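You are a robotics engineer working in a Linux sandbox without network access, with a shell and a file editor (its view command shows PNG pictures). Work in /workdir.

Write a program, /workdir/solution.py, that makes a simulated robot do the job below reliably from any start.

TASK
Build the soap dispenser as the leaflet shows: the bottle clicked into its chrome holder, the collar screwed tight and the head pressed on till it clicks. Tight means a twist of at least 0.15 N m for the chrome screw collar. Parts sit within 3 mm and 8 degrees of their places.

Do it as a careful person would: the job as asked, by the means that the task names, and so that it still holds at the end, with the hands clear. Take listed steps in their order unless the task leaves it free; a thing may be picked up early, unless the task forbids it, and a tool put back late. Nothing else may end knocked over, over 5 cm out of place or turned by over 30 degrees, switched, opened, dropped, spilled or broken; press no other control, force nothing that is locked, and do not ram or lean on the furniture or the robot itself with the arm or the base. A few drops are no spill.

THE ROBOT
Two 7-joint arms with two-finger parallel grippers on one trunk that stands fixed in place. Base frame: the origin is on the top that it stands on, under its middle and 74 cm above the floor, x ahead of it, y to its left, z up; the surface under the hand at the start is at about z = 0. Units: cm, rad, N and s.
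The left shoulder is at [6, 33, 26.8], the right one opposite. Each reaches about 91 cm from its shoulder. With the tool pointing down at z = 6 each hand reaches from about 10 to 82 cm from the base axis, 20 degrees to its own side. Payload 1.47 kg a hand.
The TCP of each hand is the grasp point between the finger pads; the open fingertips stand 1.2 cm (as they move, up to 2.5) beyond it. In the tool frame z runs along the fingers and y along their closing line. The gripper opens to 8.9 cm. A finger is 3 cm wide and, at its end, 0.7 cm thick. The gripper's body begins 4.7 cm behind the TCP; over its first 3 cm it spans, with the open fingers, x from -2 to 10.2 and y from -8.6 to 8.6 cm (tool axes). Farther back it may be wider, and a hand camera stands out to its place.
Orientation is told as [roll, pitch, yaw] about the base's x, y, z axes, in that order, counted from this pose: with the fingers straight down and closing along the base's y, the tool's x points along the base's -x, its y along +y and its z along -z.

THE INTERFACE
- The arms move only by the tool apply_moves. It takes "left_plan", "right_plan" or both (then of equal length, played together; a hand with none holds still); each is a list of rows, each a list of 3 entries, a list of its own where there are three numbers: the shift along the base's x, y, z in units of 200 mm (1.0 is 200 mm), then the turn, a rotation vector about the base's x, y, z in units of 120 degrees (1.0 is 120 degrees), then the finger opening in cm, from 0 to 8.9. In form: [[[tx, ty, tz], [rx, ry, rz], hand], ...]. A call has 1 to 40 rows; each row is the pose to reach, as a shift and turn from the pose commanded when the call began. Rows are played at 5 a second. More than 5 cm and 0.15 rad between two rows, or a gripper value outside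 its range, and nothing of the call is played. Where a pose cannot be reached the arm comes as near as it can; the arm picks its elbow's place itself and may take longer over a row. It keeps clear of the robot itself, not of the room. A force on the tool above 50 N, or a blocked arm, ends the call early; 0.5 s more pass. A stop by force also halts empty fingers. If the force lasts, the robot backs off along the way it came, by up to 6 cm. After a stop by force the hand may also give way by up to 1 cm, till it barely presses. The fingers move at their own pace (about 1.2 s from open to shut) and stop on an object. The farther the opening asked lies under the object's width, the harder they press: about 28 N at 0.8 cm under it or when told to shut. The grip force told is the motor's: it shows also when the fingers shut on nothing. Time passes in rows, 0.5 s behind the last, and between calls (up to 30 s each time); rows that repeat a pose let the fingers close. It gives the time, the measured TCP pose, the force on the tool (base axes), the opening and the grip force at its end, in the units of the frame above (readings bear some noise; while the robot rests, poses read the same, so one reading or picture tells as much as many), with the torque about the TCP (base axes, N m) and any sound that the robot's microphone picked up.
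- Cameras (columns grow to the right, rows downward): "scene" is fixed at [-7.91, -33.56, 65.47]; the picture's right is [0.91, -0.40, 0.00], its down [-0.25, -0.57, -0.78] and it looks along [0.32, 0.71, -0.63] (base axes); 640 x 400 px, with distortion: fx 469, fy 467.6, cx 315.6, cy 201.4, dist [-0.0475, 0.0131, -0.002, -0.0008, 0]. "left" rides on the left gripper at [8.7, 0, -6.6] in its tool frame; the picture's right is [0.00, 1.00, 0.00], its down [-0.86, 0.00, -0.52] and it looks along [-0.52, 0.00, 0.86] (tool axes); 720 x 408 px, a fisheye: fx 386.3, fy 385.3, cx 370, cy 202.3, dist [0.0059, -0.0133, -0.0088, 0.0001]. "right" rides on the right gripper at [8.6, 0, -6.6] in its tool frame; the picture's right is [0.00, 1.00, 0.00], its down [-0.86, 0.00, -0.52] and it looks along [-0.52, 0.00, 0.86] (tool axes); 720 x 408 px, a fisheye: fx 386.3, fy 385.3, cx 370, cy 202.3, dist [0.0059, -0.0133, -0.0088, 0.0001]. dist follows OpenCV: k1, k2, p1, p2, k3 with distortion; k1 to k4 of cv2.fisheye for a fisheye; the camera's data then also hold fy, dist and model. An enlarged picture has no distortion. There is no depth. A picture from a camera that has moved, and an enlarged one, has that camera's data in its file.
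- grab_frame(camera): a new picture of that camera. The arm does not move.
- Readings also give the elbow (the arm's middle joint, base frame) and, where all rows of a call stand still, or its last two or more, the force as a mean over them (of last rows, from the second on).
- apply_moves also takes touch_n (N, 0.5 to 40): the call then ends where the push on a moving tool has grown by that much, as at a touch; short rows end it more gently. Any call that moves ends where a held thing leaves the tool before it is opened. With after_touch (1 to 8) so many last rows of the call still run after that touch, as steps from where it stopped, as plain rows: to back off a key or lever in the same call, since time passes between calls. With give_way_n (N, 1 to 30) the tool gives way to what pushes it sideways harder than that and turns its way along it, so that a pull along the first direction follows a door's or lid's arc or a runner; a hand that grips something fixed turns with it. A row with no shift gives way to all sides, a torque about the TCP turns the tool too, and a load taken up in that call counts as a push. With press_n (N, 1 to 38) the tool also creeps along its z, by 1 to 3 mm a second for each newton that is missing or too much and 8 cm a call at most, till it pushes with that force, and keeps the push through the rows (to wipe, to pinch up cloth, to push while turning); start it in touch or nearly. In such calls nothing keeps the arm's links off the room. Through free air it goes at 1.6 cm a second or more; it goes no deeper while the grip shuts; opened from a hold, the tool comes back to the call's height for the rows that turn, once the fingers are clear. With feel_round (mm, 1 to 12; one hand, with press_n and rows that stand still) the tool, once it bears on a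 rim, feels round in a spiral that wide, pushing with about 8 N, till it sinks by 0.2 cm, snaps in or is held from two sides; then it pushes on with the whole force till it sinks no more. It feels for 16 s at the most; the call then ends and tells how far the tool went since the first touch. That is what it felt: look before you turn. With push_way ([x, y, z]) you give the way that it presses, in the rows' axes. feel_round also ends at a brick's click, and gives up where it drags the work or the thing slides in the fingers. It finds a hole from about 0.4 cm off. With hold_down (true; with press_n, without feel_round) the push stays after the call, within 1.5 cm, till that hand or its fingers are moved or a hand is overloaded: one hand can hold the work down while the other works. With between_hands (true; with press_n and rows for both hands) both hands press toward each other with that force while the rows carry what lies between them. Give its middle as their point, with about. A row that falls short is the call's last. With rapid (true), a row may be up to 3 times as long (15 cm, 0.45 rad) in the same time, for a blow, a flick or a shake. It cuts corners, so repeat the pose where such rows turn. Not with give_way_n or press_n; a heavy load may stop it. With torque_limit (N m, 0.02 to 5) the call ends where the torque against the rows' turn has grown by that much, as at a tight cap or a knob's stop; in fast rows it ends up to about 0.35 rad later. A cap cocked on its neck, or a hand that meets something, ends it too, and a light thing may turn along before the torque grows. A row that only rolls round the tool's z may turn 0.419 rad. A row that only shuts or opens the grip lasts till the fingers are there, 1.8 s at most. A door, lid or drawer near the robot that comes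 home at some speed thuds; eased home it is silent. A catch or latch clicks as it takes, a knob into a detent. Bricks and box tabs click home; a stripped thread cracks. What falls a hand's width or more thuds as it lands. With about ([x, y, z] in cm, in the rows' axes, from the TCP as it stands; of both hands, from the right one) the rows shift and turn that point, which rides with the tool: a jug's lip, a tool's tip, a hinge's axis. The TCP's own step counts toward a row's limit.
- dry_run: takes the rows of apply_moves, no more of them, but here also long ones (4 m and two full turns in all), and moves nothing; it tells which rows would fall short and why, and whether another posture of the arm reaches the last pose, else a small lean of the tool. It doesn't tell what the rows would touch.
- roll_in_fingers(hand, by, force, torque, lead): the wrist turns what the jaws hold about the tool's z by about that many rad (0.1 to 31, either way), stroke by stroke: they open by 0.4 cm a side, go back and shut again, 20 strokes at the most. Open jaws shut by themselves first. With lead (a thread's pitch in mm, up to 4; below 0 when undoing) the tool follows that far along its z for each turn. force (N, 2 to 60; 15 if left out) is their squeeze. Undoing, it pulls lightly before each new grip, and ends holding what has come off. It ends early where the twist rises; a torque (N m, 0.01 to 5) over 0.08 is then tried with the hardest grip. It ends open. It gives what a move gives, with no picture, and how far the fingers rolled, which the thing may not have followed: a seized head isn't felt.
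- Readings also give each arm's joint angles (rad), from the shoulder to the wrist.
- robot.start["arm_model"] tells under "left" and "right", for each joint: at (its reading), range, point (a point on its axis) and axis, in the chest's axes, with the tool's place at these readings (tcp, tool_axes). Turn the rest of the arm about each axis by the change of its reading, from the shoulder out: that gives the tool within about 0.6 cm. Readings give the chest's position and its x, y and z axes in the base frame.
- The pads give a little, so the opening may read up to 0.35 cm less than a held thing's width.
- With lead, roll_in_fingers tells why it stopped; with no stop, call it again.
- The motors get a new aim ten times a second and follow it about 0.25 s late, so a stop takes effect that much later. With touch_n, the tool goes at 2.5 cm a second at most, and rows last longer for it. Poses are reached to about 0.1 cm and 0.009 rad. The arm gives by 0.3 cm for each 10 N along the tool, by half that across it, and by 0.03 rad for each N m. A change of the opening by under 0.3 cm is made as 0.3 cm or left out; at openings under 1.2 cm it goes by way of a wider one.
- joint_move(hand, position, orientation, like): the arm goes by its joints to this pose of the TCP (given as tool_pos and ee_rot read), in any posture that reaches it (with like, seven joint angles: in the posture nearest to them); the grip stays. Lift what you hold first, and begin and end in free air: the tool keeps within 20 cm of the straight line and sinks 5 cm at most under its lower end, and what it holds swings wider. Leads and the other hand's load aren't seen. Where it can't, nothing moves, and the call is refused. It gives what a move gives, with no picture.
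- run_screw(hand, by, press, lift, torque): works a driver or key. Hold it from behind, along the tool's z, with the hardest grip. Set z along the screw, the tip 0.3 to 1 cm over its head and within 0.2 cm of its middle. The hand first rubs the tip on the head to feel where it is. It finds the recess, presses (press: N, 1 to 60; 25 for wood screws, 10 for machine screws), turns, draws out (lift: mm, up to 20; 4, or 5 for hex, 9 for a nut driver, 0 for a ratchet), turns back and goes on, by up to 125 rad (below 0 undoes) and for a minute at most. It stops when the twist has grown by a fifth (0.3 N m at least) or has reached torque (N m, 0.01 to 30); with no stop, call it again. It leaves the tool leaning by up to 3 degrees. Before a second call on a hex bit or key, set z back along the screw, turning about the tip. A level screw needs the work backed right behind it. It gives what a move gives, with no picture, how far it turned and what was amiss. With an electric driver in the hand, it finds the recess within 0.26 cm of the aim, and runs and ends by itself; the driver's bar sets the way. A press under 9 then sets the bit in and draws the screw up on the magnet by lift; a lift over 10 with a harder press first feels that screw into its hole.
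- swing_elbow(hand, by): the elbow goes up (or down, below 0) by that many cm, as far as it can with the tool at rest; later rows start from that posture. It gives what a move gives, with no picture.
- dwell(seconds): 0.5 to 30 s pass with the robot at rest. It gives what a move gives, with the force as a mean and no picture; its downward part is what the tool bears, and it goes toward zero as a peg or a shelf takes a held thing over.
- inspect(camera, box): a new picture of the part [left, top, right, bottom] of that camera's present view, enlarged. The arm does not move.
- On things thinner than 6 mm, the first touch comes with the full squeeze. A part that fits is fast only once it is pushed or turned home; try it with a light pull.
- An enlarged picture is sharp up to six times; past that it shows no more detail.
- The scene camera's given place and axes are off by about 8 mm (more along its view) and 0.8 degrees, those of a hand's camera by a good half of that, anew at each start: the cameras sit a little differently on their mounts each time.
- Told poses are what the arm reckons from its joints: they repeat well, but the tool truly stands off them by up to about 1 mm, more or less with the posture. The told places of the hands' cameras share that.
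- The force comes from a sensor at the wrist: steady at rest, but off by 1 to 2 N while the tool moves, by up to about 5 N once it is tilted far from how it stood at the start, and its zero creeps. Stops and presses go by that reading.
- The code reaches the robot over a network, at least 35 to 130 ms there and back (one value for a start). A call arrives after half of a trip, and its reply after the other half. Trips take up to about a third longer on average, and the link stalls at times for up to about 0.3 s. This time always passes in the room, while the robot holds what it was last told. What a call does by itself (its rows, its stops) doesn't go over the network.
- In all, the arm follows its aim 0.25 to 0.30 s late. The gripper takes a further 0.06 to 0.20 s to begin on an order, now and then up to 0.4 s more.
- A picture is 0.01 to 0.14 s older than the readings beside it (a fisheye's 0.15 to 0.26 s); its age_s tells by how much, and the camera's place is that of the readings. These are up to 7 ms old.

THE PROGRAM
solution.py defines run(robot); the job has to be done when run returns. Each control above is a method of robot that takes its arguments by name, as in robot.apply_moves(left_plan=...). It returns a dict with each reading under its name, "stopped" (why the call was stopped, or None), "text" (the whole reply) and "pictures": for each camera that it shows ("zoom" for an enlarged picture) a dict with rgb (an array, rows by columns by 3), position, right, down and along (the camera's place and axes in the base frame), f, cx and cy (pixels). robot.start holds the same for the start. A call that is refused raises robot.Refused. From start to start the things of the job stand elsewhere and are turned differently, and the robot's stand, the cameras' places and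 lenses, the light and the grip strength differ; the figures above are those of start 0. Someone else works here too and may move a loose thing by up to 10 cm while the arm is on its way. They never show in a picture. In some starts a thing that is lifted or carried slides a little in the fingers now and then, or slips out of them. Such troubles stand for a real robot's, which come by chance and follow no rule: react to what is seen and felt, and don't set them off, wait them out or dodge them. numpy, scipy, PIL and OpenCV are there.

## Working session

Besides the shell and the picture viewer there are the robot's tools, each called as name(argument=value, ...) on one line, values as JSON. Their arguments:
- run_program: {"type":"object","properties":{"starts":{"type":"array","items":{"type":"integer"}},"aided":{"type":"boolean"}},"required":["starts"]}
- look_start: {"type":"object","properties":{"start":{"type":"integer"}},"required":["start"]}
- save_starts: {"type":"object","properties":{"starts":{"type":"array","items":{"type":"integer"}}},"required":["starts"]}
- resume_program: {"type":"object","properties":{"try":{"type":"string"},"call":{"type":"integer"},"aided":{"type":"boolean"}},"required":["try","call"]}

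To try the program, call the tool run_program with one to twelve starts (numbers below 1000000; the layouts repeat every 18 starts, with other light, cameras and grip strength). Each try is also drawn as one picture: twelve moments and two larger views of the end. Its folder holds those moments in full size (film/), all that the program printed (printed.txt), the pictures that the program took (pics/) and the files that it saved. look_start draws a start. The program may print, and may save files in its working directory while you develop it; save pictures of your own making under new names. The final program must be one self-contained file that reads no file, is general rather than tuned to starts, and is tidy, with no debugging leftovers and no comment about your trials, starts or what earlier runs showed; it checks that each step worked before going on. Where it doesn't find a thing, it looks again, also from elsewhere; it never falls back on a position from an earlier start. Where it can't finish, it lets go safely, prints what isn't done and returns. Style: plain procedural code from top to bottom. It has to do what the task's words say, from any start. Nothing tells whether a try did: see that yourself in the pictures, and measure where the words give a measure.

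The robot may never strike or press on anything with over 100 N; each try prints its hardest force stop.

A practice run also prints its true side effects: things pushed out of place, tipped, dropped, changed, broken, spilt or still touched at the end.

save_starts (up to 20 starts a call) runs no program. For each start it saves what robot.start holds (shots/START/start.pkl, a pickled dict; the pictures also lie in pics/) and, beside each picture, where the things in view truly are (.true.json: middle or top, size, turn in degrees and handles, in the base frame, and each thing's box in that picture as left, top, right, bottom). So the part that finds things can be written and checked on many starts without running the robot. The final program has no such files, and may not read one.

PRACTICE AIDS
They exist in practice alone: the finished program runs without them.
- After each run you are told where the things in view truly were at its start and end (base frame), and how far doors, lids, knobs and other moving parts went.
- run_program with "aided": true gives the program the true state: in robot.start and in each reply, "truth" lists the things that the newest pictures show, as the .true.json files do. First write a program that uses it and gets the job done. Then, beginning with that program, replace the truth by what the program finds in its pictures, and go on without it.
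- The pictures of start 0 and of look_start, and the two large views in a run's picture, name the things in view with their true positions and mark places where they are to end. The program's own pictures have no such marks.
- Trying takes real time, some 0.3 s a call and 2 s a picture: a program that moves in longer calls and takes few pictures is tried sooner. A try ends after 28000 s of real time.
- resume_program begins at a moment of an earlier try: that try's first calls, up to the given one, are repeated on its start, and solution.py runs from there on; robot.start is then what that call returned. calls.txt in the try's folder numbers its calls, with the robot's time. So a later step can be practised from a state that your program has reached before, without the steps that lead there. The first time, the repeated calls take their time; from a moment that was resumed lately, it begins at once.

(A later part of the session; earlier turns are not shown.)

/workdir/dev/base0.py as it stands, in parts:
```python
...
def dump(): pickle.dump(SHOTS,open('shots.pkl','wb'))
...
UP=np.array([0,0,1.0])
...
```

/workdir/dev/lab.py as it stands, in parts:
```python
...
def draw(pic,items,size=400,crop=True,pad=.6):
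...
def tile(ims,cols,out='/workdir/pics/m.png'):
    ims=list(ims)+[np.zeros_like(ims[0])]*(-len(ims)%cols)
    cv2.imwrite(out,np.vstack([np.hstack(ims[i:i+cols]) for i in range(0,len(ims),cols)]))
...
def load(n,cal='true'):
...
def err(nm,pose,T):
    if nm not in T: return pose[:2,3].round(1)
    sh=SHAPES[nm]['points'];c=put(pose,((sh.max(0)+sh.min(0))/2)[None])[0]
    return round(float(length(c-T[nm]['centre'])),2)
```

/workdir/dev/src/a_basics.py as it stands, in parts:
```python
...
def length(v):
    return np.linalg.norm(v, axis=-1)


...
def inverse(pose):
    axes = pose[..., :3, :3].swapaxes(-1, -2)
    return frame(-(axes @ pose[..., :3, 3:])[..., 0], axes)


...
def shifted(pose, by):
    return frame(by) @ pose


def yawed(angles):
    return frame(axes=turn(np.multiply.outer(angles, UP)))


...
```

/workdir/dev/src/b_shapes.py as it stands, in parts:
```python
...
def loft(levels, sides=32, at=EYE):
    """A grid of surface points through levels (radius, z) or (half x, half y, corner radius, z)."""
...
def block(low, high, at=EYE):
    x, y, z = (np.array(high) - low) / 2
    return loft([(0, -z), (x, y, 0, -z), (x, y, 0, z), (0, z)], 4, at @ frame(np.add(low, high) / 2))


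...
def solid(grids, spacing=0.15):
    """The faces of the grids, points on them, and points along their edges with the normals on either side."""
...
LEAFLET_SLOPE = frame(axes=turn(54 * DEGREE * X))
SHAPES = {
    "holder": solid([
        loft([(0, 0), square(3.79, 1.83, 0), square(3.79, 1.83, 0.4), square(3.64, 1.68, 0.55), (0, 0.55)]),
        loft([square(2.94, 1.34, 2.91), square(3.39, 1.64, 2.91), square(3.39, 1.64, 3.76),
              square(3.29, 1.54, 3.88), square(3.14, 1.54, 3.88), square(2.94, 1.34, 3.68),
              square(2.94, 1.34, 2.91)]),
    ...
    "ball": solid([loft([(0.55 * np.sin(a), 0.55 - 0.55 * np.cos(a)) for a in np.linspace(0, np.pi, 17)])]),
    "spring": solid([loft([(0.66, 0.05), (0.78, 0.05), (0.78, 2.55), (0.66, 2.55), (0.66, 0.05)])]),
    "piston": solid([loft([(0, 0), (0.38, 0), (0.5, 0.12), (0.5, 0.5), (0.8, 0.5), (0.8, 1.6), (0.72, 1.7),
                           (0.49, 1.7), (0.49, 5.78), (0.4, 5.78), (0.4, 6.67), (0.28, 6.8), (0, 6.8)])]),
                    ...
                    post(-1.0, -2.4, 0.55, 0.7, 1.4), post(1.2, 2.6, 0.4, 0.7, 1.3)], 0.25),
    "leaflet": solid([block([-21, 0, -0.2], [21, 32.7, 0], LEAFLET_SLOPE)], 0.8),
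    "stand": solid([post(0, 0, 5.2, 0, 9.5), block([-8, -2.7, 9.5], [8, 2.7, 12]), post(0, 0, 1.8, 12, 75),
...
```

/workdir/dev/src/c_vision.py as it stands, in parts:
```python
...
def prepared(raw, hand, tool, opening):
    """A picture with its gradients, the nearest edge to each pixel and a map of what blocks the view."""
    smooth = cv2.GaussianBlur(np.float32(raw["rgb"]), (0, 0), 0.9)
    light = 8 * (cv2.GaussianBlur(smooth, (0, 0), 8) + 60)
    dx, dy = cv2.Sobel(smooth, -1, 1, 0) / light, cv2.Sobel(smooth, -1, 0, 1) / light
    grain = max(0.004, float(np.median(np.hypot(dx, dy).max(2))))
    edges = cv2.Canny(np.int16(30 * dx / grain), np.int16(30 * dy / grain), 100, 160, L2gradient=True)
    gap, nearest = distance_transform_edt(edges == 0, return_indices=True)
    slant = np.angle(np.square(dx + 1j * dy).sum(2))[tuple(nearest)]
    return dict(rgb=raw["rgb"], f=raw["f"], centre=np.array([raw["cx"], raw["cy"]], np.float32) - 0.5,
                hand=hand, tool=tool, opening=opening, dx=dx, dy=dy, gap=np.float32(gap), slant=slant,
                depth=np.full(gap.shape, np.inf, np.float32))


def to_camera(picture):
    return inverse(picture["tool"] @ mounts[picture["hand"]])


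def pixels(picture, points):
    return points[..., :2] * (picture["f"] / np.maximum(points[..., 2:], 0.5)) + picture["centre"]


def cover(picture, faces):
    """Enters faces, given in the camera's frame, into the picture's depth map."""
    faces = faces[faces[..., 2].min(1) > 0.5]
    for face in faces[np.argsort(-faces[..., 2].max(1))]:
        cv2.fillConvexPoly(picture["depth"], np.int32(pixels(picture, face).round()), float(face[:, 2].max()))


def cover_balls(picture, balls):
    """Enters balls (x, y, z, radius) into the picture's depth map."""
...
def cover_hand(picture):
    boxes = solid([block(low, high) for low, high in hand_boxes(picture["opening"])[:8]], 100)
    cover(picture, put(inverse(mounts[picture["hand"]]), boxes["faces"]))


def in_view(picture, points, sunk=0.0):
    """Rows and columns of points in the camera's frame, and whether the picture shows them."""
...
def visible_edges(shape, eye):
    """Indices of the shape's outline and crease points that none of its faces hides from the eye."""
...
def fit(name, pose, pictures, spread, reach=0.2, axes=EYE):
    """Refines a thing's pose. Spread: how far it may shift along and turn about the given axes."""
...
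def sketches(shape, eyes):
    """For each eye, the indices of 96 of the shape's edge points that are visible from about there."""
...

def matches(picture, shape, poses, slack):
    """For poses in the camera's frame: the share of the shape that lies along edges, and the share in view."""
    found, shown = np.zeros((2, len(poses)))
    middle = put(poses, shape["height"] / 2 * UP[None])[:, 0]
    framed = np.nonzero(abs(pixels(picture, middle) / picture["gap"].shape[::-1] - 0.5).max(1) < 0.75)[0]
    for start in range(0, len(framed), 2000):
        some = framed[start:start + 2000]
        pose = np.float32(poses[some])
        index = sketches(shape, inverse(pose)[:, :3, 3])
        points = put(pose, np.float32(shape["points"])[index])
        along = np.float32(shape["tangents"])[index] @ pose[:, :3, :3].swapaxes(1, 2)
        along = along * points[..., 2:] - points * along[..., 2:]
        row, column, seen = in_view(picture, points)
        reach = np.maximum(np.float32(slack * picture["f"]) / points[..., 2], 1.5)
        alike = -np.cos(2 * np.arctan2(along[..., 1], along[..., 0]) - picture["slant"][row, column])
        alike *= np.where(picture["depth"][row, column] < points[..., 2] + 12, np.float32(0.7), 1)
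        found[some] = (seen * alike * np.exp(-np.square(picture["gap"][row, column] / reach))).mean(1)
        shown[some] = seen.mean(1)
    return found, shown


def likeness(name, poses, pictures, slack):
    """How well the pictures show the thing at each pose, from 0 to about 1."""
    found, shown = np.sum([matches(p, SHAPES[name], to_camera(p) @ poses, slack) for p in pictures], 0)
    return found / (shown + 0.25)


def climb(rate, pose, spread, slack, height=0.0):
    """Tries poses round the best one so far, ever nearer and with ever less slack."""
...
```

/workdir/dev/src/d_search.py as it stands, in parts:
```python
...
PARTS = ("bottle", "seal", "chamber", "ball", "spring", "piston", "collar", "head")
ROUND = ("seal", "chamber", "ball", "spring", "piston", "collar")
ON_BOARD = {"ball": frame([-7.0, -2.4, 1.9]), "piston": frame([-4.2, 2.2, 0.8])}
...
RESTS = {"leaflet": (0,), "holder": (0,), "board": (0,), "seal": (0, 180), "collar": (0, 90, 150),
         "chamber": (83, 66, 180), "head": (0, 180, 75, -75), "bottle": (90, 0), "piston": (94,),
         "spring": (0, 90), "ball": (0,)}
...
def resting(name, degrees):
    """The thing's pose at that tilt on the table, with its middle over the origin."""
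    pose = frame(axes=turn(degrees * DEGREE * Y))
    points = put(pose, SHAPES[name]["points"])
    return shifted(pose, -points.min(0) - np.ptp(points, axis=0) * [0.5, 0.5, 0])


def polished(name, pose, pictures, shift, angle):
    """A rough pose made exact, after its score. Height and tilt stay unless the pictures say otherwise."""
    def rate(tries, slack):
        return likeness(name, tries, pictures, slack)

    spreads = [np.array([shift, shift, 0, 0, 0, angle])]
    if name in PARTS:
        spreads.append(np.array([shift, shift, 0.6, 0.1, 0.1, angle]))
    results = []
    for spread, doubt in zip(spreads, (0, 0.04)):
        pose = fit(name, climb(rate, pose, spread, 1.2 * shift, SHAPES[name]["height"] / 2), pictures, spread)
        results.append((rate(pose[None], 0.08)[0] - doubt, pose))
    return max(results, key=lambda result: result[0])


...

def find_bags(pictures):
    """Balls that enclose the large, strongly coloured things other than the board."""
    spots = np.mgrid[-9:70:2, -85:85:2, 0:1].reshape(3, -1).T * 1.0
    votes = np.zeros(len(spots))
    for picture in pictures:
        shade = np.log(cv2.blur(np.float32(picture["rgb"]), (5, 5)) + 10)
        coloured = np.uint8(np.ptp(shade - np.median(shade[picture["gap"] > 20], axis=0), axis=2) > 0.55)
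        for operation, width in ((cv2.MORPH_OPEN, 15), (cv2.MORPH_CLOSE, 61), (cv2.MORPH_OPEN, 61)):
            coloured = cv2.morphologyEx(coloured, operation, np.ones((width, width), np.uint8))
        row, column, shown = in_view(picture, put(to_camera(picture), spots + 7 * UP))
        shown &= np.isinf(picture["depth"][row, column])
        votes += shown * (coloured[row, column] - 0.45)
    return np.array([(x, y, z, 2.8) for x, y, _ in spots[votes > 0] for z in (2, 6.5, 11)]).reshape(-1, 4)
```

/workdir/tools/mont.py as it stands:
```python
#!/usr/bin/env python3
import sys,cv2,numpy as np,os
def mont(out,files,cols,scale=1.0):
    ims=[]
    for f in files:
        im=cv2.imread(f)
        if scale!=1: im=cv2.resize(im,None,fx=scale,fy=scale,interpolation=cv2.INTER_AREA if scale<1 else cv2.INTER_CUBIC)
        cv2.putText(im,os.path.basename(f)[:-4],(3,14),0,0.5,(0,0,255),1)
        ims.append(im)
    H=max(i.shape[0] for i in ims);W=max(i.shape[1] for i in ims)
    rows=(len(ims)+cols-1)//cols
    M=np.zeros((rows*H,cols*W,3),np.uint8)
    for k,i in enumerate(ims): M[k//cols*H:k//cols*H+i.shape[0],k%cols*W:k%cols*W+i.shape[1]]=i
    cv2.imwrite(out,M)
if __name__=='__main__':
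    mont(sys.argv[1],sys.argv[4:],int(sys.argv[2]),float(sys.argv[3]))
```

```bash
sleep 60; cat /tmp/o1 /tmp/o2
```

```text
0 leaf 0.41(0.49)/0.36(11) boar 0.52(0.12)/0.19(30) seal 0.74(0.14)/0.44(17) coll 0.54(0.09)/0.27(17) cham 0.49(0.05)/0.26(34) head 0.49(0.16)/0.43(2) bott 0.24(0.02)/0.23(2) spri 0.47(0.22)/0.50(9)!!
1 leaf 0.46(0.12)/0.36(11) boar 0.52(0.07)/0.20(35) seal 0.73(0.06)/0.40(9) coll 0.55(0.04)/0.28(9) cham 0.50(0.1)/0.39(38) head 0.58(0.05)/0.46(2) bott 0.34(0.06)/0.30(25) spri NONE/0.66(11)!!
2 leaf 0.54(0.09)/0.30(11) boar 0.49(0.14)/0.19(33) seal 0.75(0.11)/0.35(23) coll 0.51(0.03)/0.26(34) cham 0.51(0.14)/0.40(39) head 0.51(0.12)/0.44(1) bott 0.38(0.07)/0.27(3) spri 0.29(0.45)/0.45(10)!!
3 leaf 0.53(0.32)/0.36(11) boar 0.46(0.13)/0.21(10) seal 0.54(0.12)/0.34(36) coll 0.57(0.1)/0.29(27) cham 0.43(0.41)/0.36(46) head 0.46(0.64)/0.36(2) bott 0.33(0.77)/0.22(2) spri 0.47(0.45)/0.53(39)!!
4 leaf 0.54(0.18)/0.43(11) boar 0.54(0.05)/0.22(7) seal 0.76(0.07)/0.35(27) coll 0.50(0.04)/0.31(24) cham 0.53(0.15)/0.52(22) head 0.54(0.17)/0.46(3) bott 0.31(0.05)/0.24(51) spri 0.45(0.16)/0.60(36)!!
5 leaf 0.43(0.44)/0.48(1)!! boar 0.49(0.16)/0.22(31) seal 0.74(0.08)/0.37(32) coll 0.52(0.1)/0.34(25) cham 0.44(0.36)/0.32(16) head 0.45(0.52)/0.37(3) bott 0.28(0.08)/0.25(3) spri 0.42(0.21)/0.61(16)!!
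6 leaf 0.57(0.3)/0.39(11) boar 0.45(0.02)/0.19(11) seal 0.73(0.05)/0.37(9) coll 0.52(0.03)/0.30(33) cham 0.58(0.53)/0.43(36) head 0.60(0.06)/0.51(2) bott 0.34(0.06)/0.21(2) spri 0.36(0.5)/0.56(17)!!
7 leaf 0.47(0.29)/0.38(11) boar 0.47(0.17)/0.22(4) seal 0.68(0.1)/0.35(32) coll 0.54(0.1)/0.27(24) cham 0.57(0.05)/0.25(11) head 0.53(0.05)/0.42(3) bott 0.27(0.69)/0.21(2) spri 0.54(0.25)/0.49(19)
8 leaf 0.50(0.21)/0.31(16) boar 0.49(0.06)/0.27(22) seal 0.70(0.15)/0.32(38) coll 0.54(0.13)/0.27(17) cham 0.49(0.17)/0.33(32) head 0.54(0.26)/0.41(2) bott 0.33(0.21)/0.25(3) spri 0.47(0.15)/0.39(24)
9 leaf 0.55(0.63)/0.36(11) boar 0.47(0.23)/0.23(4) seal 0.67(0.09)/0.36(30) coll 0.48(0.37)/0.20(51) cham 0.49(0.37)/0.31(12) head 0.46(0.07)/0.38(3) bott 0.27(0.05)/0.39(36)!! spri NONE/0.54(23)!!
10 leaf 0.56(0.33)/0.31(11) boar 0.49(0.1)/0.26(35) seal 0.76(0.05)/0.34(29) coll 0.51(0.03)/0.22(21) cham 0.54(0.16)/0.44(13) head 0.45(0.13)/0.43(2) bott 0.35(0.09)/0.26(47) spri 0.42(0.32)/0.52(25)!!
11 leaf 0.50(0.39)/0.39(11) boar 0.47(0.23)/0.20(41) seal 0.70(0.06)/0.37(11) coll 0.57(0.04)/0.38(36) cham 0.43(0.36)/0.48(10)!! head 0.45(0.17)/0.40(3) bott 0.23(0.3)/0.25(3)!! spri 0.42(0.56)/0.55(23)!!
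12 leaf 0.54(0.15)/0.36(11) boar 0.52(0.17)/0.26(10) seal 0.74(0.05)/0.31(19) coll 0.47(0.05)/0.18(19) cham 0.48(0.07)/0.36(17) head 0.56(0.08)/0.47(3) bott 0.28(0.08)/0.22(2) spri 0.34(0.57)/0.58(24)!!
13 leaf 0.55(0.29)/0.39(11) boar 0.56(0.08)/0.28(46) seal 0.64(0.3)/0.37(32) coll 0.56(0.04)/0.29(33) cham 0.56(0.52)/0.42(22) head 0.58(0.07)/0.50(3) bott 0.32(0.33)/0.26(3) spri 0.40(0.15)/0.62(53)!!
14 leaf 0.63(0.43)/0.46(8) boar 0.53(0.13)/0.24(5) seal 0.76(0.06)/0.40(22) coll 0.61(0.08)/0.27(50) cham 0.35(0.12)/0.27(44) head 0.57(0.02)/0.44(3) bott 0.24(0.12)/0.24(2) spri 0.48(0.12)/0.53(16)!!
15 leaf 0.62(0.65)/0.48(11) boar 0.60(0.17)/0.32(50) seal 0.67(0.06)/0.36(37) coll 0.50(0.02)/0.27(29) cham 0.52(0.08)/0.44(22) head 0.58(0.07)/0.44(3) bott 0.34(0.02)/0.29(3) spri 0.52(0.13)/0.46(19)
16 leaf 0.51(0.28)/0.42(12) boar 0.57(0.07)/0.25(5) seal 0.71(0.07)/0.37(30) coll 0.54(0.06)/0.26(41) cham 0.53(0.06)/0.27(4) head 0.51(0.02)/0.49(3) bott 0.26(0.06)/0.30(47)!! spri 0.33(0.14)/0.49(25)!!
17 leaf 0.63(0.26)/0.47(5) boar 0.53(0.11)/0.25(17) seal 0.66(0.07)/0.38(42) coll 0.44(0.09)/0.26(31) cham 0.47(0.63)/0.46(62) head 0.52(0.15)/0.50(2) bott 0.35(0.08)/0.33(43) spri 0.47(0.25)/0.65(21)!!
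```

View /workdir/pics/s1.png

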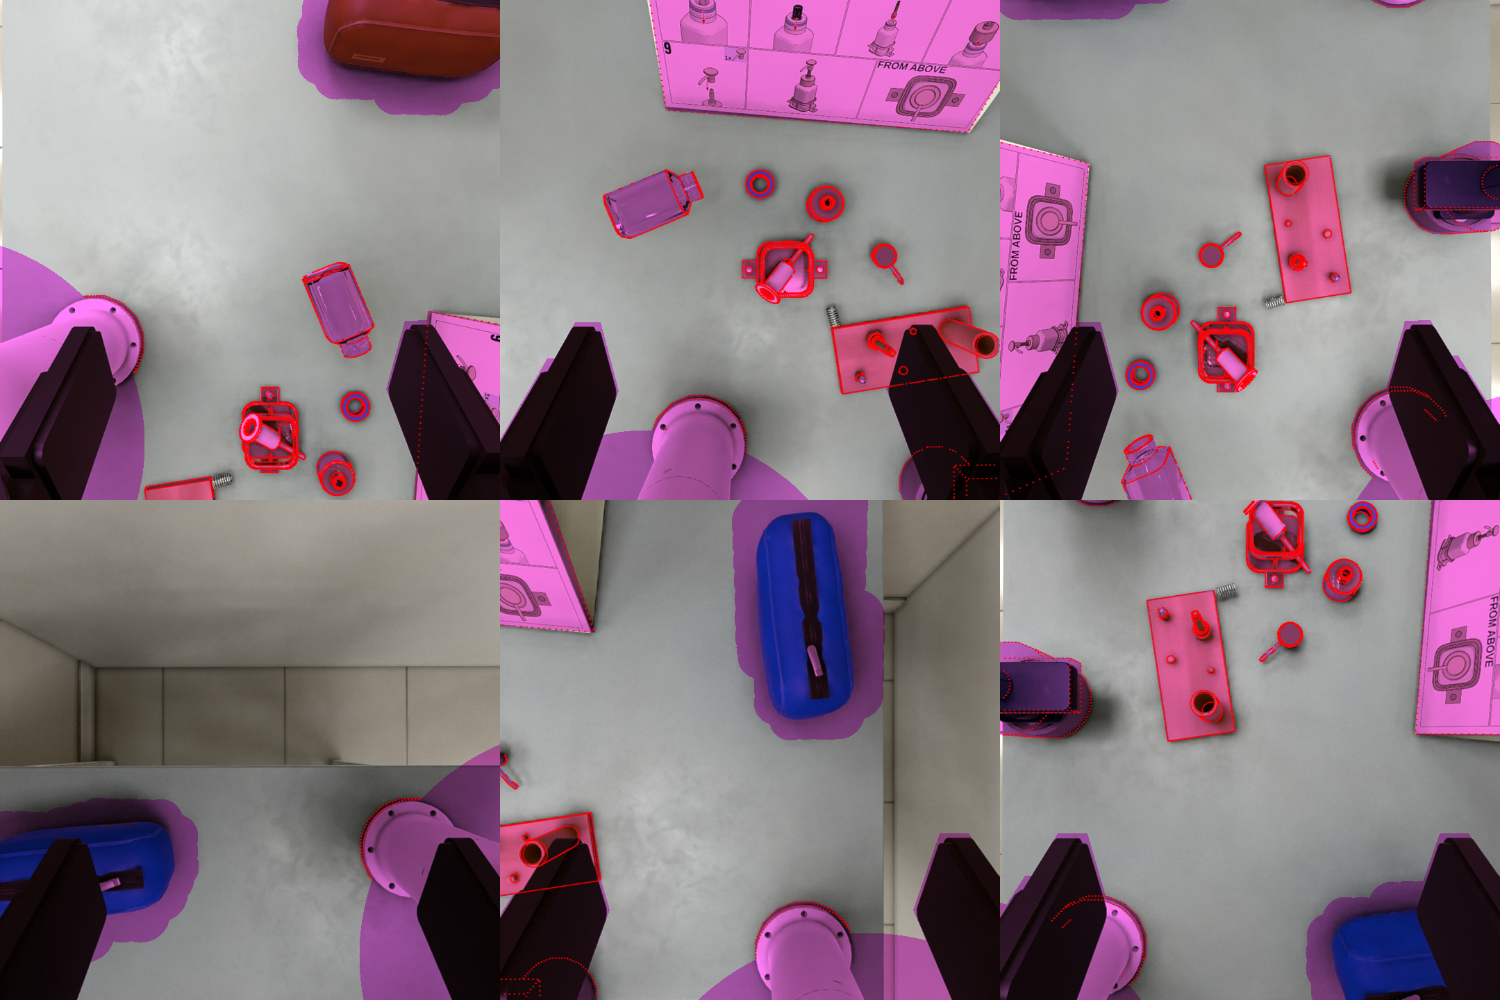

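```bash
cd /workdir; python - <<'E'
s=open('dev/src/b_shapes.py').read()
s=s.replace('''solid([loft([(0.66, 0.05), (0.78, 0.05), (0.78, 2.55), (0.66, 2.55), (0.66, 0.05)])])''','''solid([loft([(0.66, z), (0.78, z), (0.78, z + 0.31), (0.66, z + 0.31), (0.66, z)], 24)
                     for z in np.linspace(0.05, 2.24, 5)])''')
s=s.replace('block([-21, 0, -0.2], [21, 32.7, 0], LEAFLET_SLOPE)','block([-21.1, 0, -0.02], [21.1, 32.7, 0], LEAFLET_SLOPE)')
open('dev/src/b_shapes.py','w').write(s)
s=open('dev/src/c_vision.py').read()
s=s.replace('''        alike *= np.where(picture["depth"][row, column] < points[..., 2] + 12, np.float32(0.7), 1)
''','''        alike *= picture["unclaimed"][row, column]
''')
s=s.replace("depth=np.full(gap.shape, np.inf, np.float32))","depth=np.full(gap.shape, np.inf, np.float32), unclaimed=np.ones(gap.shape, np.float32))")
s=s.replace("def matches(picture, shape, poses, slack):","def matches(picture, shape, poses, slack, count=96):").replace("index = sketches(shape, inverse(pose)[:, :3, 3])","index = sketches(shape, inverse(pose)[:, :3, 3])[:, :count]")
s=s.replace("def likeness(name, poses, pictures, slack):","def likeness(name, poses, pictures, slack, count=96):").replace("to_camera(p) @ poses, slack) for","to_camera(p) @ poses, slack, count) for").replace("(shown + 0.25)","(shown + 0.4)")
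s=s.replace('''        cv2.fillConvexPoly(picture["depth"], np.int32(pixels(picture, face).round()), float(face[:, 2].max()))
''','''        corners = np.int32(pixels(picture, face).round())
        cv2.fillConvexPoly(layer, corners, face[:, 2].max())
        cv2.polylines(layer, [corners], True, face[:, 2].max(), rim)
    picture["depth"] = np.minimum(layer, picture["depth"])
''').replace('''    faces = faces[faces[..., 2].min(1) > 0.5]
''','''    faces, layer = faces[faces[..., 2].min(1) > 0.5], picture["depth"].copy()
''').replace("def cover(picture, faces):","def cover(picture, faces, rim=1):").replace('boxes["faces"]))','boxes["faces"]), 9)')
open('dev/src/c_vision.py','w').write(s)
s=open('dev/src/d_search.py').read()
a=s.index('def polished');b=s.index('def find_bags')
s=s[:a]+'''def lies_free(name, pose):
    """Whether the thing is too far from all others to lean or lie on them."""
    own = cKDTree(put(pose, SHAPES[name]["skin"])[:, :2])
    others = [put(places[other], SHAPES[other]["skin"]) for other in places if other not in (name, "stand")]
    return all(own.query(points[:, :2], distance_upper_bound=1)[0].min() > 0.3 for points in others)


def polished(name, pose, pictures, shift, angle):
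    """A rough pose made exact, after its score. Height and tilt stay unless the pictures say otherwise."""
    def rate(tries, slack):
        return likeness(name, tries, pictures, slack)

    results = []
    for spread, doubt in (([shift, shift, 0, 0, 0, angle], 0), ([shift, shift, 0.5, 0.1, 0.1, angle], 0.03)):
        pose = fit(name, climb(rate, pose, spread, 1.2 * shift, SHAPES[name]["height"] / 2), pictures, spread)
        results.append((rate(pose[None], 0.08)[0] - doubt, pose))
        if name not in PARTS or lies_free(name, pose):
            break
    return max(results, key=lambda result: result[0])


def guesses(name, degrees, pictures, low, high):
    """Scores and poses of the thing at one tilt, from a search over its turns and an area of the table."""
    rest = resting(name, degrees)
    size = length(put(rest, SHAPES[name]["points"])[:, :2]).max()
    step = 0.25 + 0.07 * size
    spots = np.mgrid[low[0]:high[0]:step, low[1]:high[1]:step, 0:1].reshape(3, -1).T
    busy = np.full(len(spots), 100 * (name == "leaflet"))
    for picture in pictures:
        points = put(to_camera(picture), spots + 1.5 * UP)
        row, column, shown = in_view(picture, points)
        busy += shown * np.where(picture["gap"][row, column] * points[:, 2] < min(size, 4) * picture["f"], 1, -2)
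    spots = spots[busy > 0]
    turns = np.arange(0, np.pi if name == "holder" else 2 * np.pi, 1.7 * step / size)
    if name in ROUND and degrees % 180 == 0:
        turns = turns[:1]
    if name == "leaflet":
        turns = turns[np.sin(turns) < -0.8]
    turned = yawed(turns) @ rest
    rough = np.array([likeness(name, shifted(one, spots), pictures, step, 24) for one in turned])
    which, where = np.unravel_index(np.argsort(-rough, axis=None)[:3000], rough.shape)
    poses = shifted(turned[which], spots[where])
    scores = likeness(name, poses, pictures, step)
    found = []
    while len(found) < 8 and scores.max(initial=0) > 0.1:
        best = scores.argmax()
        found.append(polished(name, poses[best], pictures, step, step / size))
        alike = np.cos(turns[which] - turns[which[best]]) > 0.5
        scores[alike & (length(spots[where] - spots[where[best]]) < 0.8 + size / 4)] = 0
    return found


def cover_thing(pictures, name):
    """Marks what a known thing hides, and its edges as explained."""
    for picture in pictures:
        pose, shape = to_camera(picture) @ places[name], SHAPES[name]
        points = put(pose, shape["points"][visible_edges(shape, inverse(pose)[:3, 3])])
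        for spot in pixels(picture, points[in_view(picture, points)[2]]):
            cv2.circle(picture["unclaimed"], np.int32(spot).tolist(), 4 if name in PARTS else 5, 0.3, -1)
        cover(picture, put(pose, shape["faces"]), 15 if name == "leaflet" else 1)


'''+s[b:]
open('dev/src/d_search.py','w').write(s)
E
cat > /tmp/s1.py <<'E'
exec(open('/workdir/dev/lab.py').read())
H=pickle.load(open('/workdir/dev/holders.pkl','rb'))
for n in map(int,sys.argv[1:]):
    P,T,st=load(n);t=time.time()
    places.clear();places['stand']=EYE;cover_thing(P,'stand')
    places['holder']=H[n];cover_thing(P,'holder');hx,hy=H[n][:2,3]
    out=[]
    for nm in RESTS:
        if nm in('holder','piston','ball'): continue
        G=[]
        for d in RESTS[nm][:2 if nm in('chamber','spring') else 1]: G+=guesses(nm,d,P,(2,hy-45),(hx+(45 if nm=='leaflet' else 27),hy+45))
        G.sort(key=lambda g:-g[0]);lim=2 if nm=='leaflet' else .8
        good=[g for g in G if err(nm,g[1],T)<lim];bad=[g for g in G if err(nm,g[1],T)>=lim]
        out.append(f"{nm[:2]} "+(f"{good[0][0]*100:.0f}({err(nm,good[0][1],T):.1f})" if good else 'NONE')+(f"/{bad[0][0]*100:.0f}({err(nm,bad[0][1],T):.0f})" if bad else '')+('' if good and good[0] is G[0] else '!!'))
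        places[nm]=G[0][1];cover_thing(P,nm)
        if nm=='board':
            for k in ON_BOARD: places[k]=places[nm]@ON_BOARD[k];cover_thing(P,k)
            bags=find_bags(P)
            for p in P: cover_balls(p,bags)
    print(n,' '.join(out),round(time.time()-t),flush=True)
    tile([draw(p,[(SHAPES[k],places[k]) for k in places if k!='stand'],600,crop=False) for p in P],3,f'/workdir/pics/s{n}.png')
E
cat > /tmp/both.sh <<'E'
export OMP_NUM_THREADS=1 OPENBLAS_NUM_THREADS=1
python $1 0 1 2 3 4 5 6 7 8 > /tmp/o1 2>&1 & python $1 9 10 11 12 13 14 15 16 17 > /tmp/o2 2>&1; wait; tail -qn ${2:-12} /tmp/o1 /tmp/o2
E
bash /tmp/both.sh /tmp/s1.py
```

```text
0 le 46(0.2)/34(11) bo 48(0.1)/21(5) se 69(0.1)/36(17) co 55(0.1)/32(37) ch 46(0.1)/30(18) he 45(0.2)/40(3) bo 29(0.1)/22(5) sp 35(0.2)/28(26) 24
1 le 49(0.2)/38(11) bo 53(0.1)/24(2) se 72(0.1)/34(19) co 53(0.0)/31(18) ch NONE/32(29)!! he 54(0.1)/45(2) bo 30(0.1)/23(3) sp NONE/23(12)!! 24
2 le 46(0.5)/38(10) bo 42(0.1)/26(42) se 69(0.1)/23(30) co 50(0.0)/31(39) ch 51(0.1)/31(37) he 54(0.1)/42(2) bo 35(0.1)/23(3) sp NONE/32(40)!! 23
3 le 48(0.3)/32(11) bo 45(0.1)/22(4) se 48(0.1)/29(27) co 54(0.1)/18(36) ch 42(0.4)/28(5) he 36(0.3)/31(3) bo 27(0.3)/21(2) sp 35(0.2)/21(21) 20
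4 le 51(0.4)/34(11) bo 50(0.1)/16(45) se 72(0.1)/36(15) co 45(0.0)/30(37) ch 52(0.1)/30(2) he 53(0.0)/41(3) bo 28(0.1)/24(45) sp 36(0.1)/36(33)!! 22
5 le 39(0.3)/35(9) bo 45(0.3)/15(9) se 71(0.1)/22(25) co 53(0.1)/18(22) ch 46(0.3)/24(19) he 36(0.7)/34(3) bo 26(0.1)/25(3) sp 34(0.1)/20(15) 24
6 le 52(0.3)/34(11) bo 46(0.0)/16(11) se 70(0.1)/30(9) co 48(0.0)/30(28) ch 47(0.2)/30(27) he 52(0.2)/49(1) bo 25(0.1)/19(2) sp 32(0.2)/36(36)!! 27
7 le 41(0.4)/34(16) bo 45(0.1)/21(2) se 67(0.1)/23(10) co 47(0.1)/31(39) ch 61(0.1)/29(22) he 48(0.1)/42(1) bo 25(0.2)/23(2) sp 43(0.3)/24(26) 25
8 le 47(0.3)/31(11) bo 51(0.1)/31(18) se 64(0.1)/26(36) co 48(0.1)/30(24) ch 44(0.1)/34(30) he 51(0.1)/46(23) bo 27(0.1)/23(35) sp 25(0.1)/29(44)!! 24
9 le 47(0.3)/33(10) bo 45(0.2)/22(4) se 60(0.1)/27(30) co 43(0.1)/29(51) ch 40(0.1)/31(44) he 43(0.0)/39(3) bo 24(0.4)/21(17) sp NONE/36(1)!! 25
10 le 49(0.3)/34(83) bo 44(0.1)/22(5) se 73(0.1)/39(45) co 49(0.0)/32(63) ch 52(0.1)/29(51) he 39(0.1)/39(13)!! bo 34(0.1)/23(3) sp 33(0.1)/28(46) 23
11 le 44(0.5)/34(11) bo 41(0.1)/22(6) se 65(0.1)/31(11) co 56(0.0)/29(32) ch 36(0.2)/27(23) he 41(0.3)/38(3) bo 28(0.0)/24(42) sp 22(0.2)/29(41)!! 23
12 le 48(0.3)/35(11) bo 48(0.2)/26(9) se 66(0.1)/26(19) co 43(0.1)/23(23) ch 49(0.1)/30(34) he 51(0.1)/46(2) bo 27(0.1)/24(2) sp 37(0.7)/27(35) 22
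13 le 53(0.2)/38(11) bo 49(0.1)/21(5) se 64(0.1)/28(32) co 52(0.0)/30(42) ch 46(0.1)/25(31) he 54(0.1)/48(3) bo 27(0.2)/24(3) sp 34(0.1)/26(22) 22
14 le 57(0.5)/41(11) bo 50(0.1)/23(5) se 74(0.1)/30(22) co 56(0.1)/32(49) ch 41(0.1)/24(44) he 54(0.0)/42(1) bo 27(0.1)/22(30) sp 26(0.1)/20(29) 24
15 le 55(0.2)/40(11) bo 53(0.1)/25(2) se 66(0.1)/27(26) co 46(0.0)/20(38) ch 59(0.1)/28(2) he 53(0.1)/38(3) bo 30(0.1)/23(2) sp 37(0.1)/21(11) 23
16 le 47(0.4)/37(11) bo 51(0.1)/27(2) se 67(0.1)/29(30) co 51(0.1)/32(49) ch 49(0.1)/24(35) he 41(0.0)/39(2) bo 23(0.2)/23(35)!! sp 26(0.1)/25(43) 26
17 le 55(0.2)/29(11) bo 47(0.2)/21(5) se 65(0.1)/24(7) co 39(0.1)/28(48) ch 41(0.1)/26(2) he 48(0.1)/45(3) bo 32(0.0)/24(2) sp 41(0.3)/21(9) 27
```

```bash
cd /workdir; python - <<'E'
s=open('/tmp/s1.py').read()
s=s.replace("        places[nm]=G[0][1];cover","""        if nm in('spring','bottle','chamber','head'):
            for sc,ps in [b for b in bad if err(nm,b[1],T)>6][:1]:
                if sc>(good[0][0]*.85 if good else 0):
                    p=max(P,key=lambda p:matches(p,SHAPES[nm],to_camera(p)@ps[None],.1)[0][0])
                    im=draw(p,[(SHAPES[nm],ps)],250,pad=2 if nm=='spring' else 1);cv2.putText(im,f'{n}{nm[:2]}{ps[:2,3].round()}',(2,15),0,.5,(0,255,0),1);cv2.imwrite(f'/tmp/f_{n}_{nm}.png',im)
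        places[nm]=G[0][1];cover""")
open('/tmp/s1.py','w').write(s)
E
export OMP_NUM_THREADS=1 OPENBLAS_NUM_THREADS=1; rm -f /tmp/f_*; (python /tmp/s1.py 1 2 4 6 > /tmp/o1 2>&1 & python /tmp/s1.py 8 10 11 16 > /tmp/o2 2>&1; wait); python tools/mont.py pics/m.png 6 1 /tmp/f_*
```

```text
(no output)
```

View /workdir/pics/m.png

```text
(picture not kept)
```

```bash
cd /workdir; python - <<'E'
s=open('dev/src/d_search.py').read()
s=s.replace('''        cover(picture, put(pose, shape["faces"]), 15 if name == "leaflet" else 1)
''','''        nearness, rim = (0.3, 15) if name == "leaflet" else (1, 1)
        cover(picture, nearness * put(pose, shape["faces"]), rim)
''')
s=s.replace('''def lies_free''','''def floor_under(spots):
    """The height of the table, the board or the holder's tray at these spots."""
    height = np.zeros(len(spots))
    for name, half, top in (("board", (9.5, 4.5), 0.8), ("holder", (3.7, 3.7), 0.55)):
        if name in places:
            height[(abs(put(inverse(places[name]), spots)[:, :2]) < half).all(1)] = top
    return height


def lies_free''')
s=s.replace('''    busy = np.full(len(spots), 100''','''    spots[:, 2] = floor_under(spots)
    busy = np.full(len(spots), 100''')
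open('dev/src/d_search.py','w').write(s)
E
rm -f /tmp/f_*; bash /tmp/both.sh /tmp/s1.py
```

```text
0 le 46(0.2)/34(11) bo 50(0.1)/37(30) se 68(0.1)/35(17) co 54(0.1)/15(41) ch 44(0.1)/25(2) he 47(0.2)/41(1) bo 25(0.1)/20(44) sp 37(0.2)/24(17) 24
1 le 49(0.2)/28(11) bo 51(0.1)/24(3) se 72(0.1)/32(19) co 53(0.0)/17(10) ch 37(0.1)/23(9) he 56(0.1)/43(2) bo 27(0.2)/22(3) sp NONE/24(12)!! 22
2 le 46(0.5)/38(10) bo 48(0.2)/25(3) se 70(0.1)/22(34) co 47(0.0)/18(12) ch 52(0.1)/28(38) he 53(0.1)/47(1) bo 38(0.1)/24(3) sp NONE/23(1)!! 20
3 le 48(0.3)/35(11) bo 43(0.1)/21(4) se 49(0.2)/29(23) co 57(0.1)/15(49) ch 44(0.4)/25(5) he 37(0.2)/30(3) bo 29(0.3)/20(2) sp 38(0.1)/23(16) 20
4 le 45(0.3)/34(11) bo 48(0.1)/20(10) se 72(0.1)/28(7) co 48(0.0)/16(25) ch 52(0.1)/31(2) he 53(0.0)/42(2) bo 24(0.1)/21(2) sp 33(0.1)/19(19) 22
5 le 41(0.2)/37(9) bo 44(0.1)/25(2) se 68(0.1)/21(33) co 53(0.1)/16(22) ch 48(0.4)/26(6) he 41(0.1)/36(3) bo 32(0.1)/29(3) sp 38(0.1)/21(4) 28
6 le 47(0.4)/34(11) bo 45(0.0)/21(3) se 71(0.1)/29(9) co 53(0.0)/20(16) ch 46(0.2)/29(60) he 55(0.1)/49(3) bo 27(0.1)/20(3) sp 35(0.2)/24(46) 27
7 le 41(0.4)/34(16) bo 43(0.2)/23(5) se 64(0.1)/27(10) co 49(0.1)/21(19) ch 61(0.1)/24(2) he 49(0.1)/42(1) bo 29(0.2)/25(3) sp 44(0.2)/26(26) 26
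8 le 47(0.3)/27(11) bo 51(0.1)/27(9) se 64(0.1)/29(36) co 51(0.1)/14(42) ch 47(0.1)/31(2) he 51(0.1)/40(2) bo 30(0.2)/25(3) sp 27(0.1)/21(27) 26
9 le 47(0.3)/33(10) bo 45(0.2)/21(6) se 59(0.1)/27(30) co 45(0.1)/21(54) ch 42(0.1)/28(12) he 44(0.1)/37(3) bo 20(0.4)/18(2) sp NONE/39(1)!! 23
10 le 44(0.3)/35(83) bo 44(0.1)/22(4) se 73(0.1)/29(21) co 51(0.0)/15(15) ch 54(0.1)/34(6) he 45(0.1)/40(3) bo 30(0.1)/21(3) sp 35(0.2)/26(22) 22
11 le 44(0.5)/34(11) bo 42(0.2)/18(10) se 66(0.1)/29(11) co 56(0.0)/17(36) ch 38(0.2)/28(22) he 39(0.2)/36(3) bo 21(0.1)/23(2)!! sp 26(0.4)/19(50) 21
12 le 47(0.3)/36(11) bo 47(0.2)/26(9) se 68(0.1)/28(19) co 43(0.1)/22(23) ch 47(0.1)/23(1) he 55(0.1)/42(2) bo 25(0.4)/22(3) sp 36(0.2)/20(4) 22
13 le 53(0.2)/38(11) bo 52(0.1)/27(5) se 64(0.1)/29(32) co 53(0.0)/17(49) ch 46(0.1)/21(22) he 54(0.1)/48(2) bo 32(0.2)/27(3) sp 32(0.1)/20(22) 23
14 le 57(0.5)/42(11) bo 48(0.0)/28(2) se 74(0.1)/30(22) co 57(0.1)/18(59) ch 46(0.1)/23(7) he 53(0.0)/42(3) bo 27(0.1)/19(2) sp 30(0.1)/19(31) 27
15 le 56(0.2)/40(11) bo 54(0.1)/25(4) se 65(0.1)/25(26) co 47(0.0)/18(38) ch 57(0.1)/29(2) he 50(0.1)/36(3) bo 31(0.1)/26(3) sp 34(0.1)/23(7) 26
16 le 46(0.4)/36(11) bo 53(0.1)/27(2) se 68(0.1)/28(30) co 51(0.1)/16(23) ch 48(0.1)/20(5) he 40(0.0)/40(3)!! bo 25(0.2)/16(3) sp 29(0.4)/29(41)!! 27
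17 le 55(0.2)/29(26) bo 47(0.1)/27(10) se 64(0.1)/24(8) co 38(0.1)/17(25) ch 43(0.1)/27(28) he 51(0.1)/47(2) bo 32(0.0)/24(3) sp 38(0.3)/29(16) 30
```

```bash
cd /workdir; cat > /tmp/v.py <<'E'
exec(open('/workdir/dev/lab.py').read())
ims=[]
for n in (1,2,9,12,16,11):
    P,T,st=load(n);c=np.array([T['spring']['centre']]);k=0
    for p in P:
        q=put(to_camera(p),c)
        if in_view(p,q)[2][0] and k<3:
            u=pixels(p,q)[0];k+=1
            im=cv2.resize(cv2.getRectSubPix(p['rgb'][:,:,::-1].copy(),(70,70),tuple(map(float,u))),(210,210),interpolation=cv2.INTER_CUBIC);cv2.putText(im,str(n),(2,15),0,.5,(0,255,0),1);ims.append(im)
tile(ims,9)
E
python /tmp/v.py
```

```text
(no output)
```

View /workdir/pics/m.png

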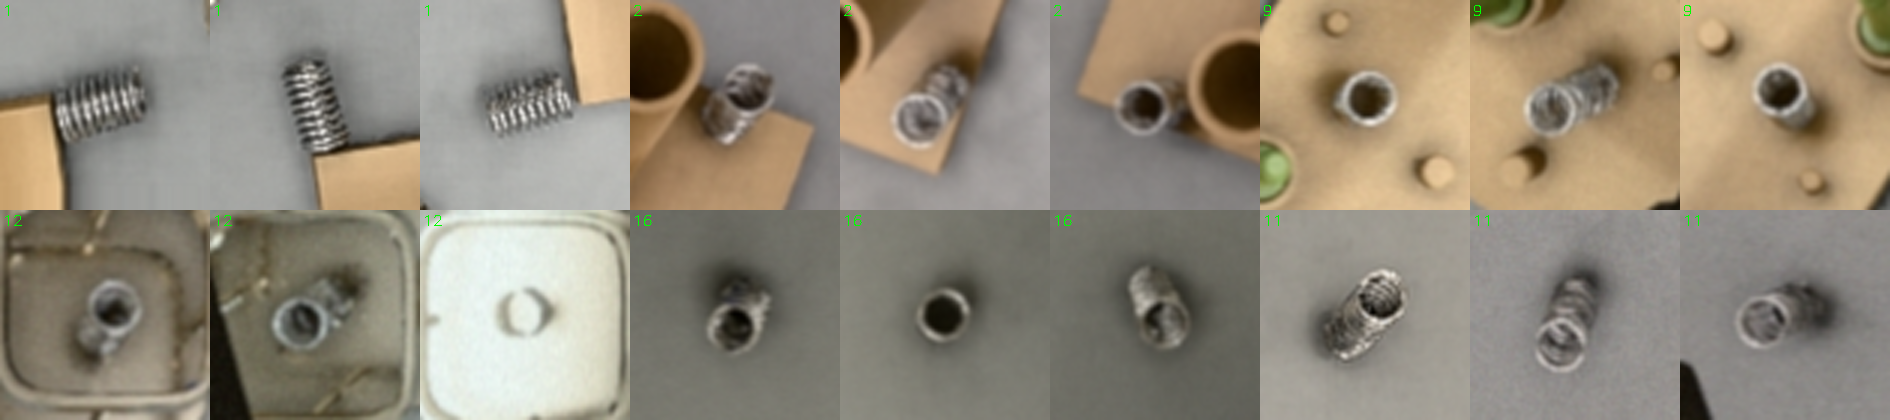

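```bash
cd /workdir; python - <<'E'
s=open('dev/src/b_shapes.py').read()
a=s.index('    "spring": solid');b=s.index('    "piston": solid')
s=s[:a]+'''    "spring": solid([loft([(0.62, 0.05), (0.78, 0.05), (0.78, 2.55), (0.62, 2.55), (0.62, 0.05)])]),\n'''+s[b:]
open('dev/src/b_shapes.py','w').write(s)
s=open('/tmp/s1.py').read()
s=s.replace("    tile([draw","    pickle.dump((dict(places),bags),open(f'/workdir/dev/pl/{n}.pkl','wb'))\n    tile([draw")
open('/tmp/s1.py','w').write(s)
E
mkdir -p dev/pl; rm -f /tmp/f_*; bash /tmp/both.sh /tmp/s1.py | grep -oE "^[0-9]+ |sp .*" | paste - -; python tools/mont.py pics/m.png 6 1 /tmp/f_*
```

```text
0 	sp 43(0.2)/32(25) 25
1 	sp 25(0.3)/32(26)!! 25
2 	sp 26(0.1)/34(43)!! 21
3 	sp 39(0.1)/30(32) 19
4 	sp 44(0.1)/41(38) 18
5 	sp 42(0.2)/32(27) 21
6 	sp 33(0.1)/36(32)!! 23
7 	sp 49(0.1)/37(25) 22
8 	sp 44(0.1)/31(11) 20
9 	sp 41(0.2)/27(30) 26
10 	sp 41(0.1)/35(26) 26
11 	sp 37(0.1)/32(14) 23
12 	sp 47(0.1)/31(4) 21
13 	sp 43(0.1)/32(17) 19
14 	sp 41(0.1)/29(54) 21
15 	sp 49(0.1)/35(20) 21
16 	sp 34(0.2)/37(41)!! 23
17 	sp 41(0.3)/31(16) 22
```

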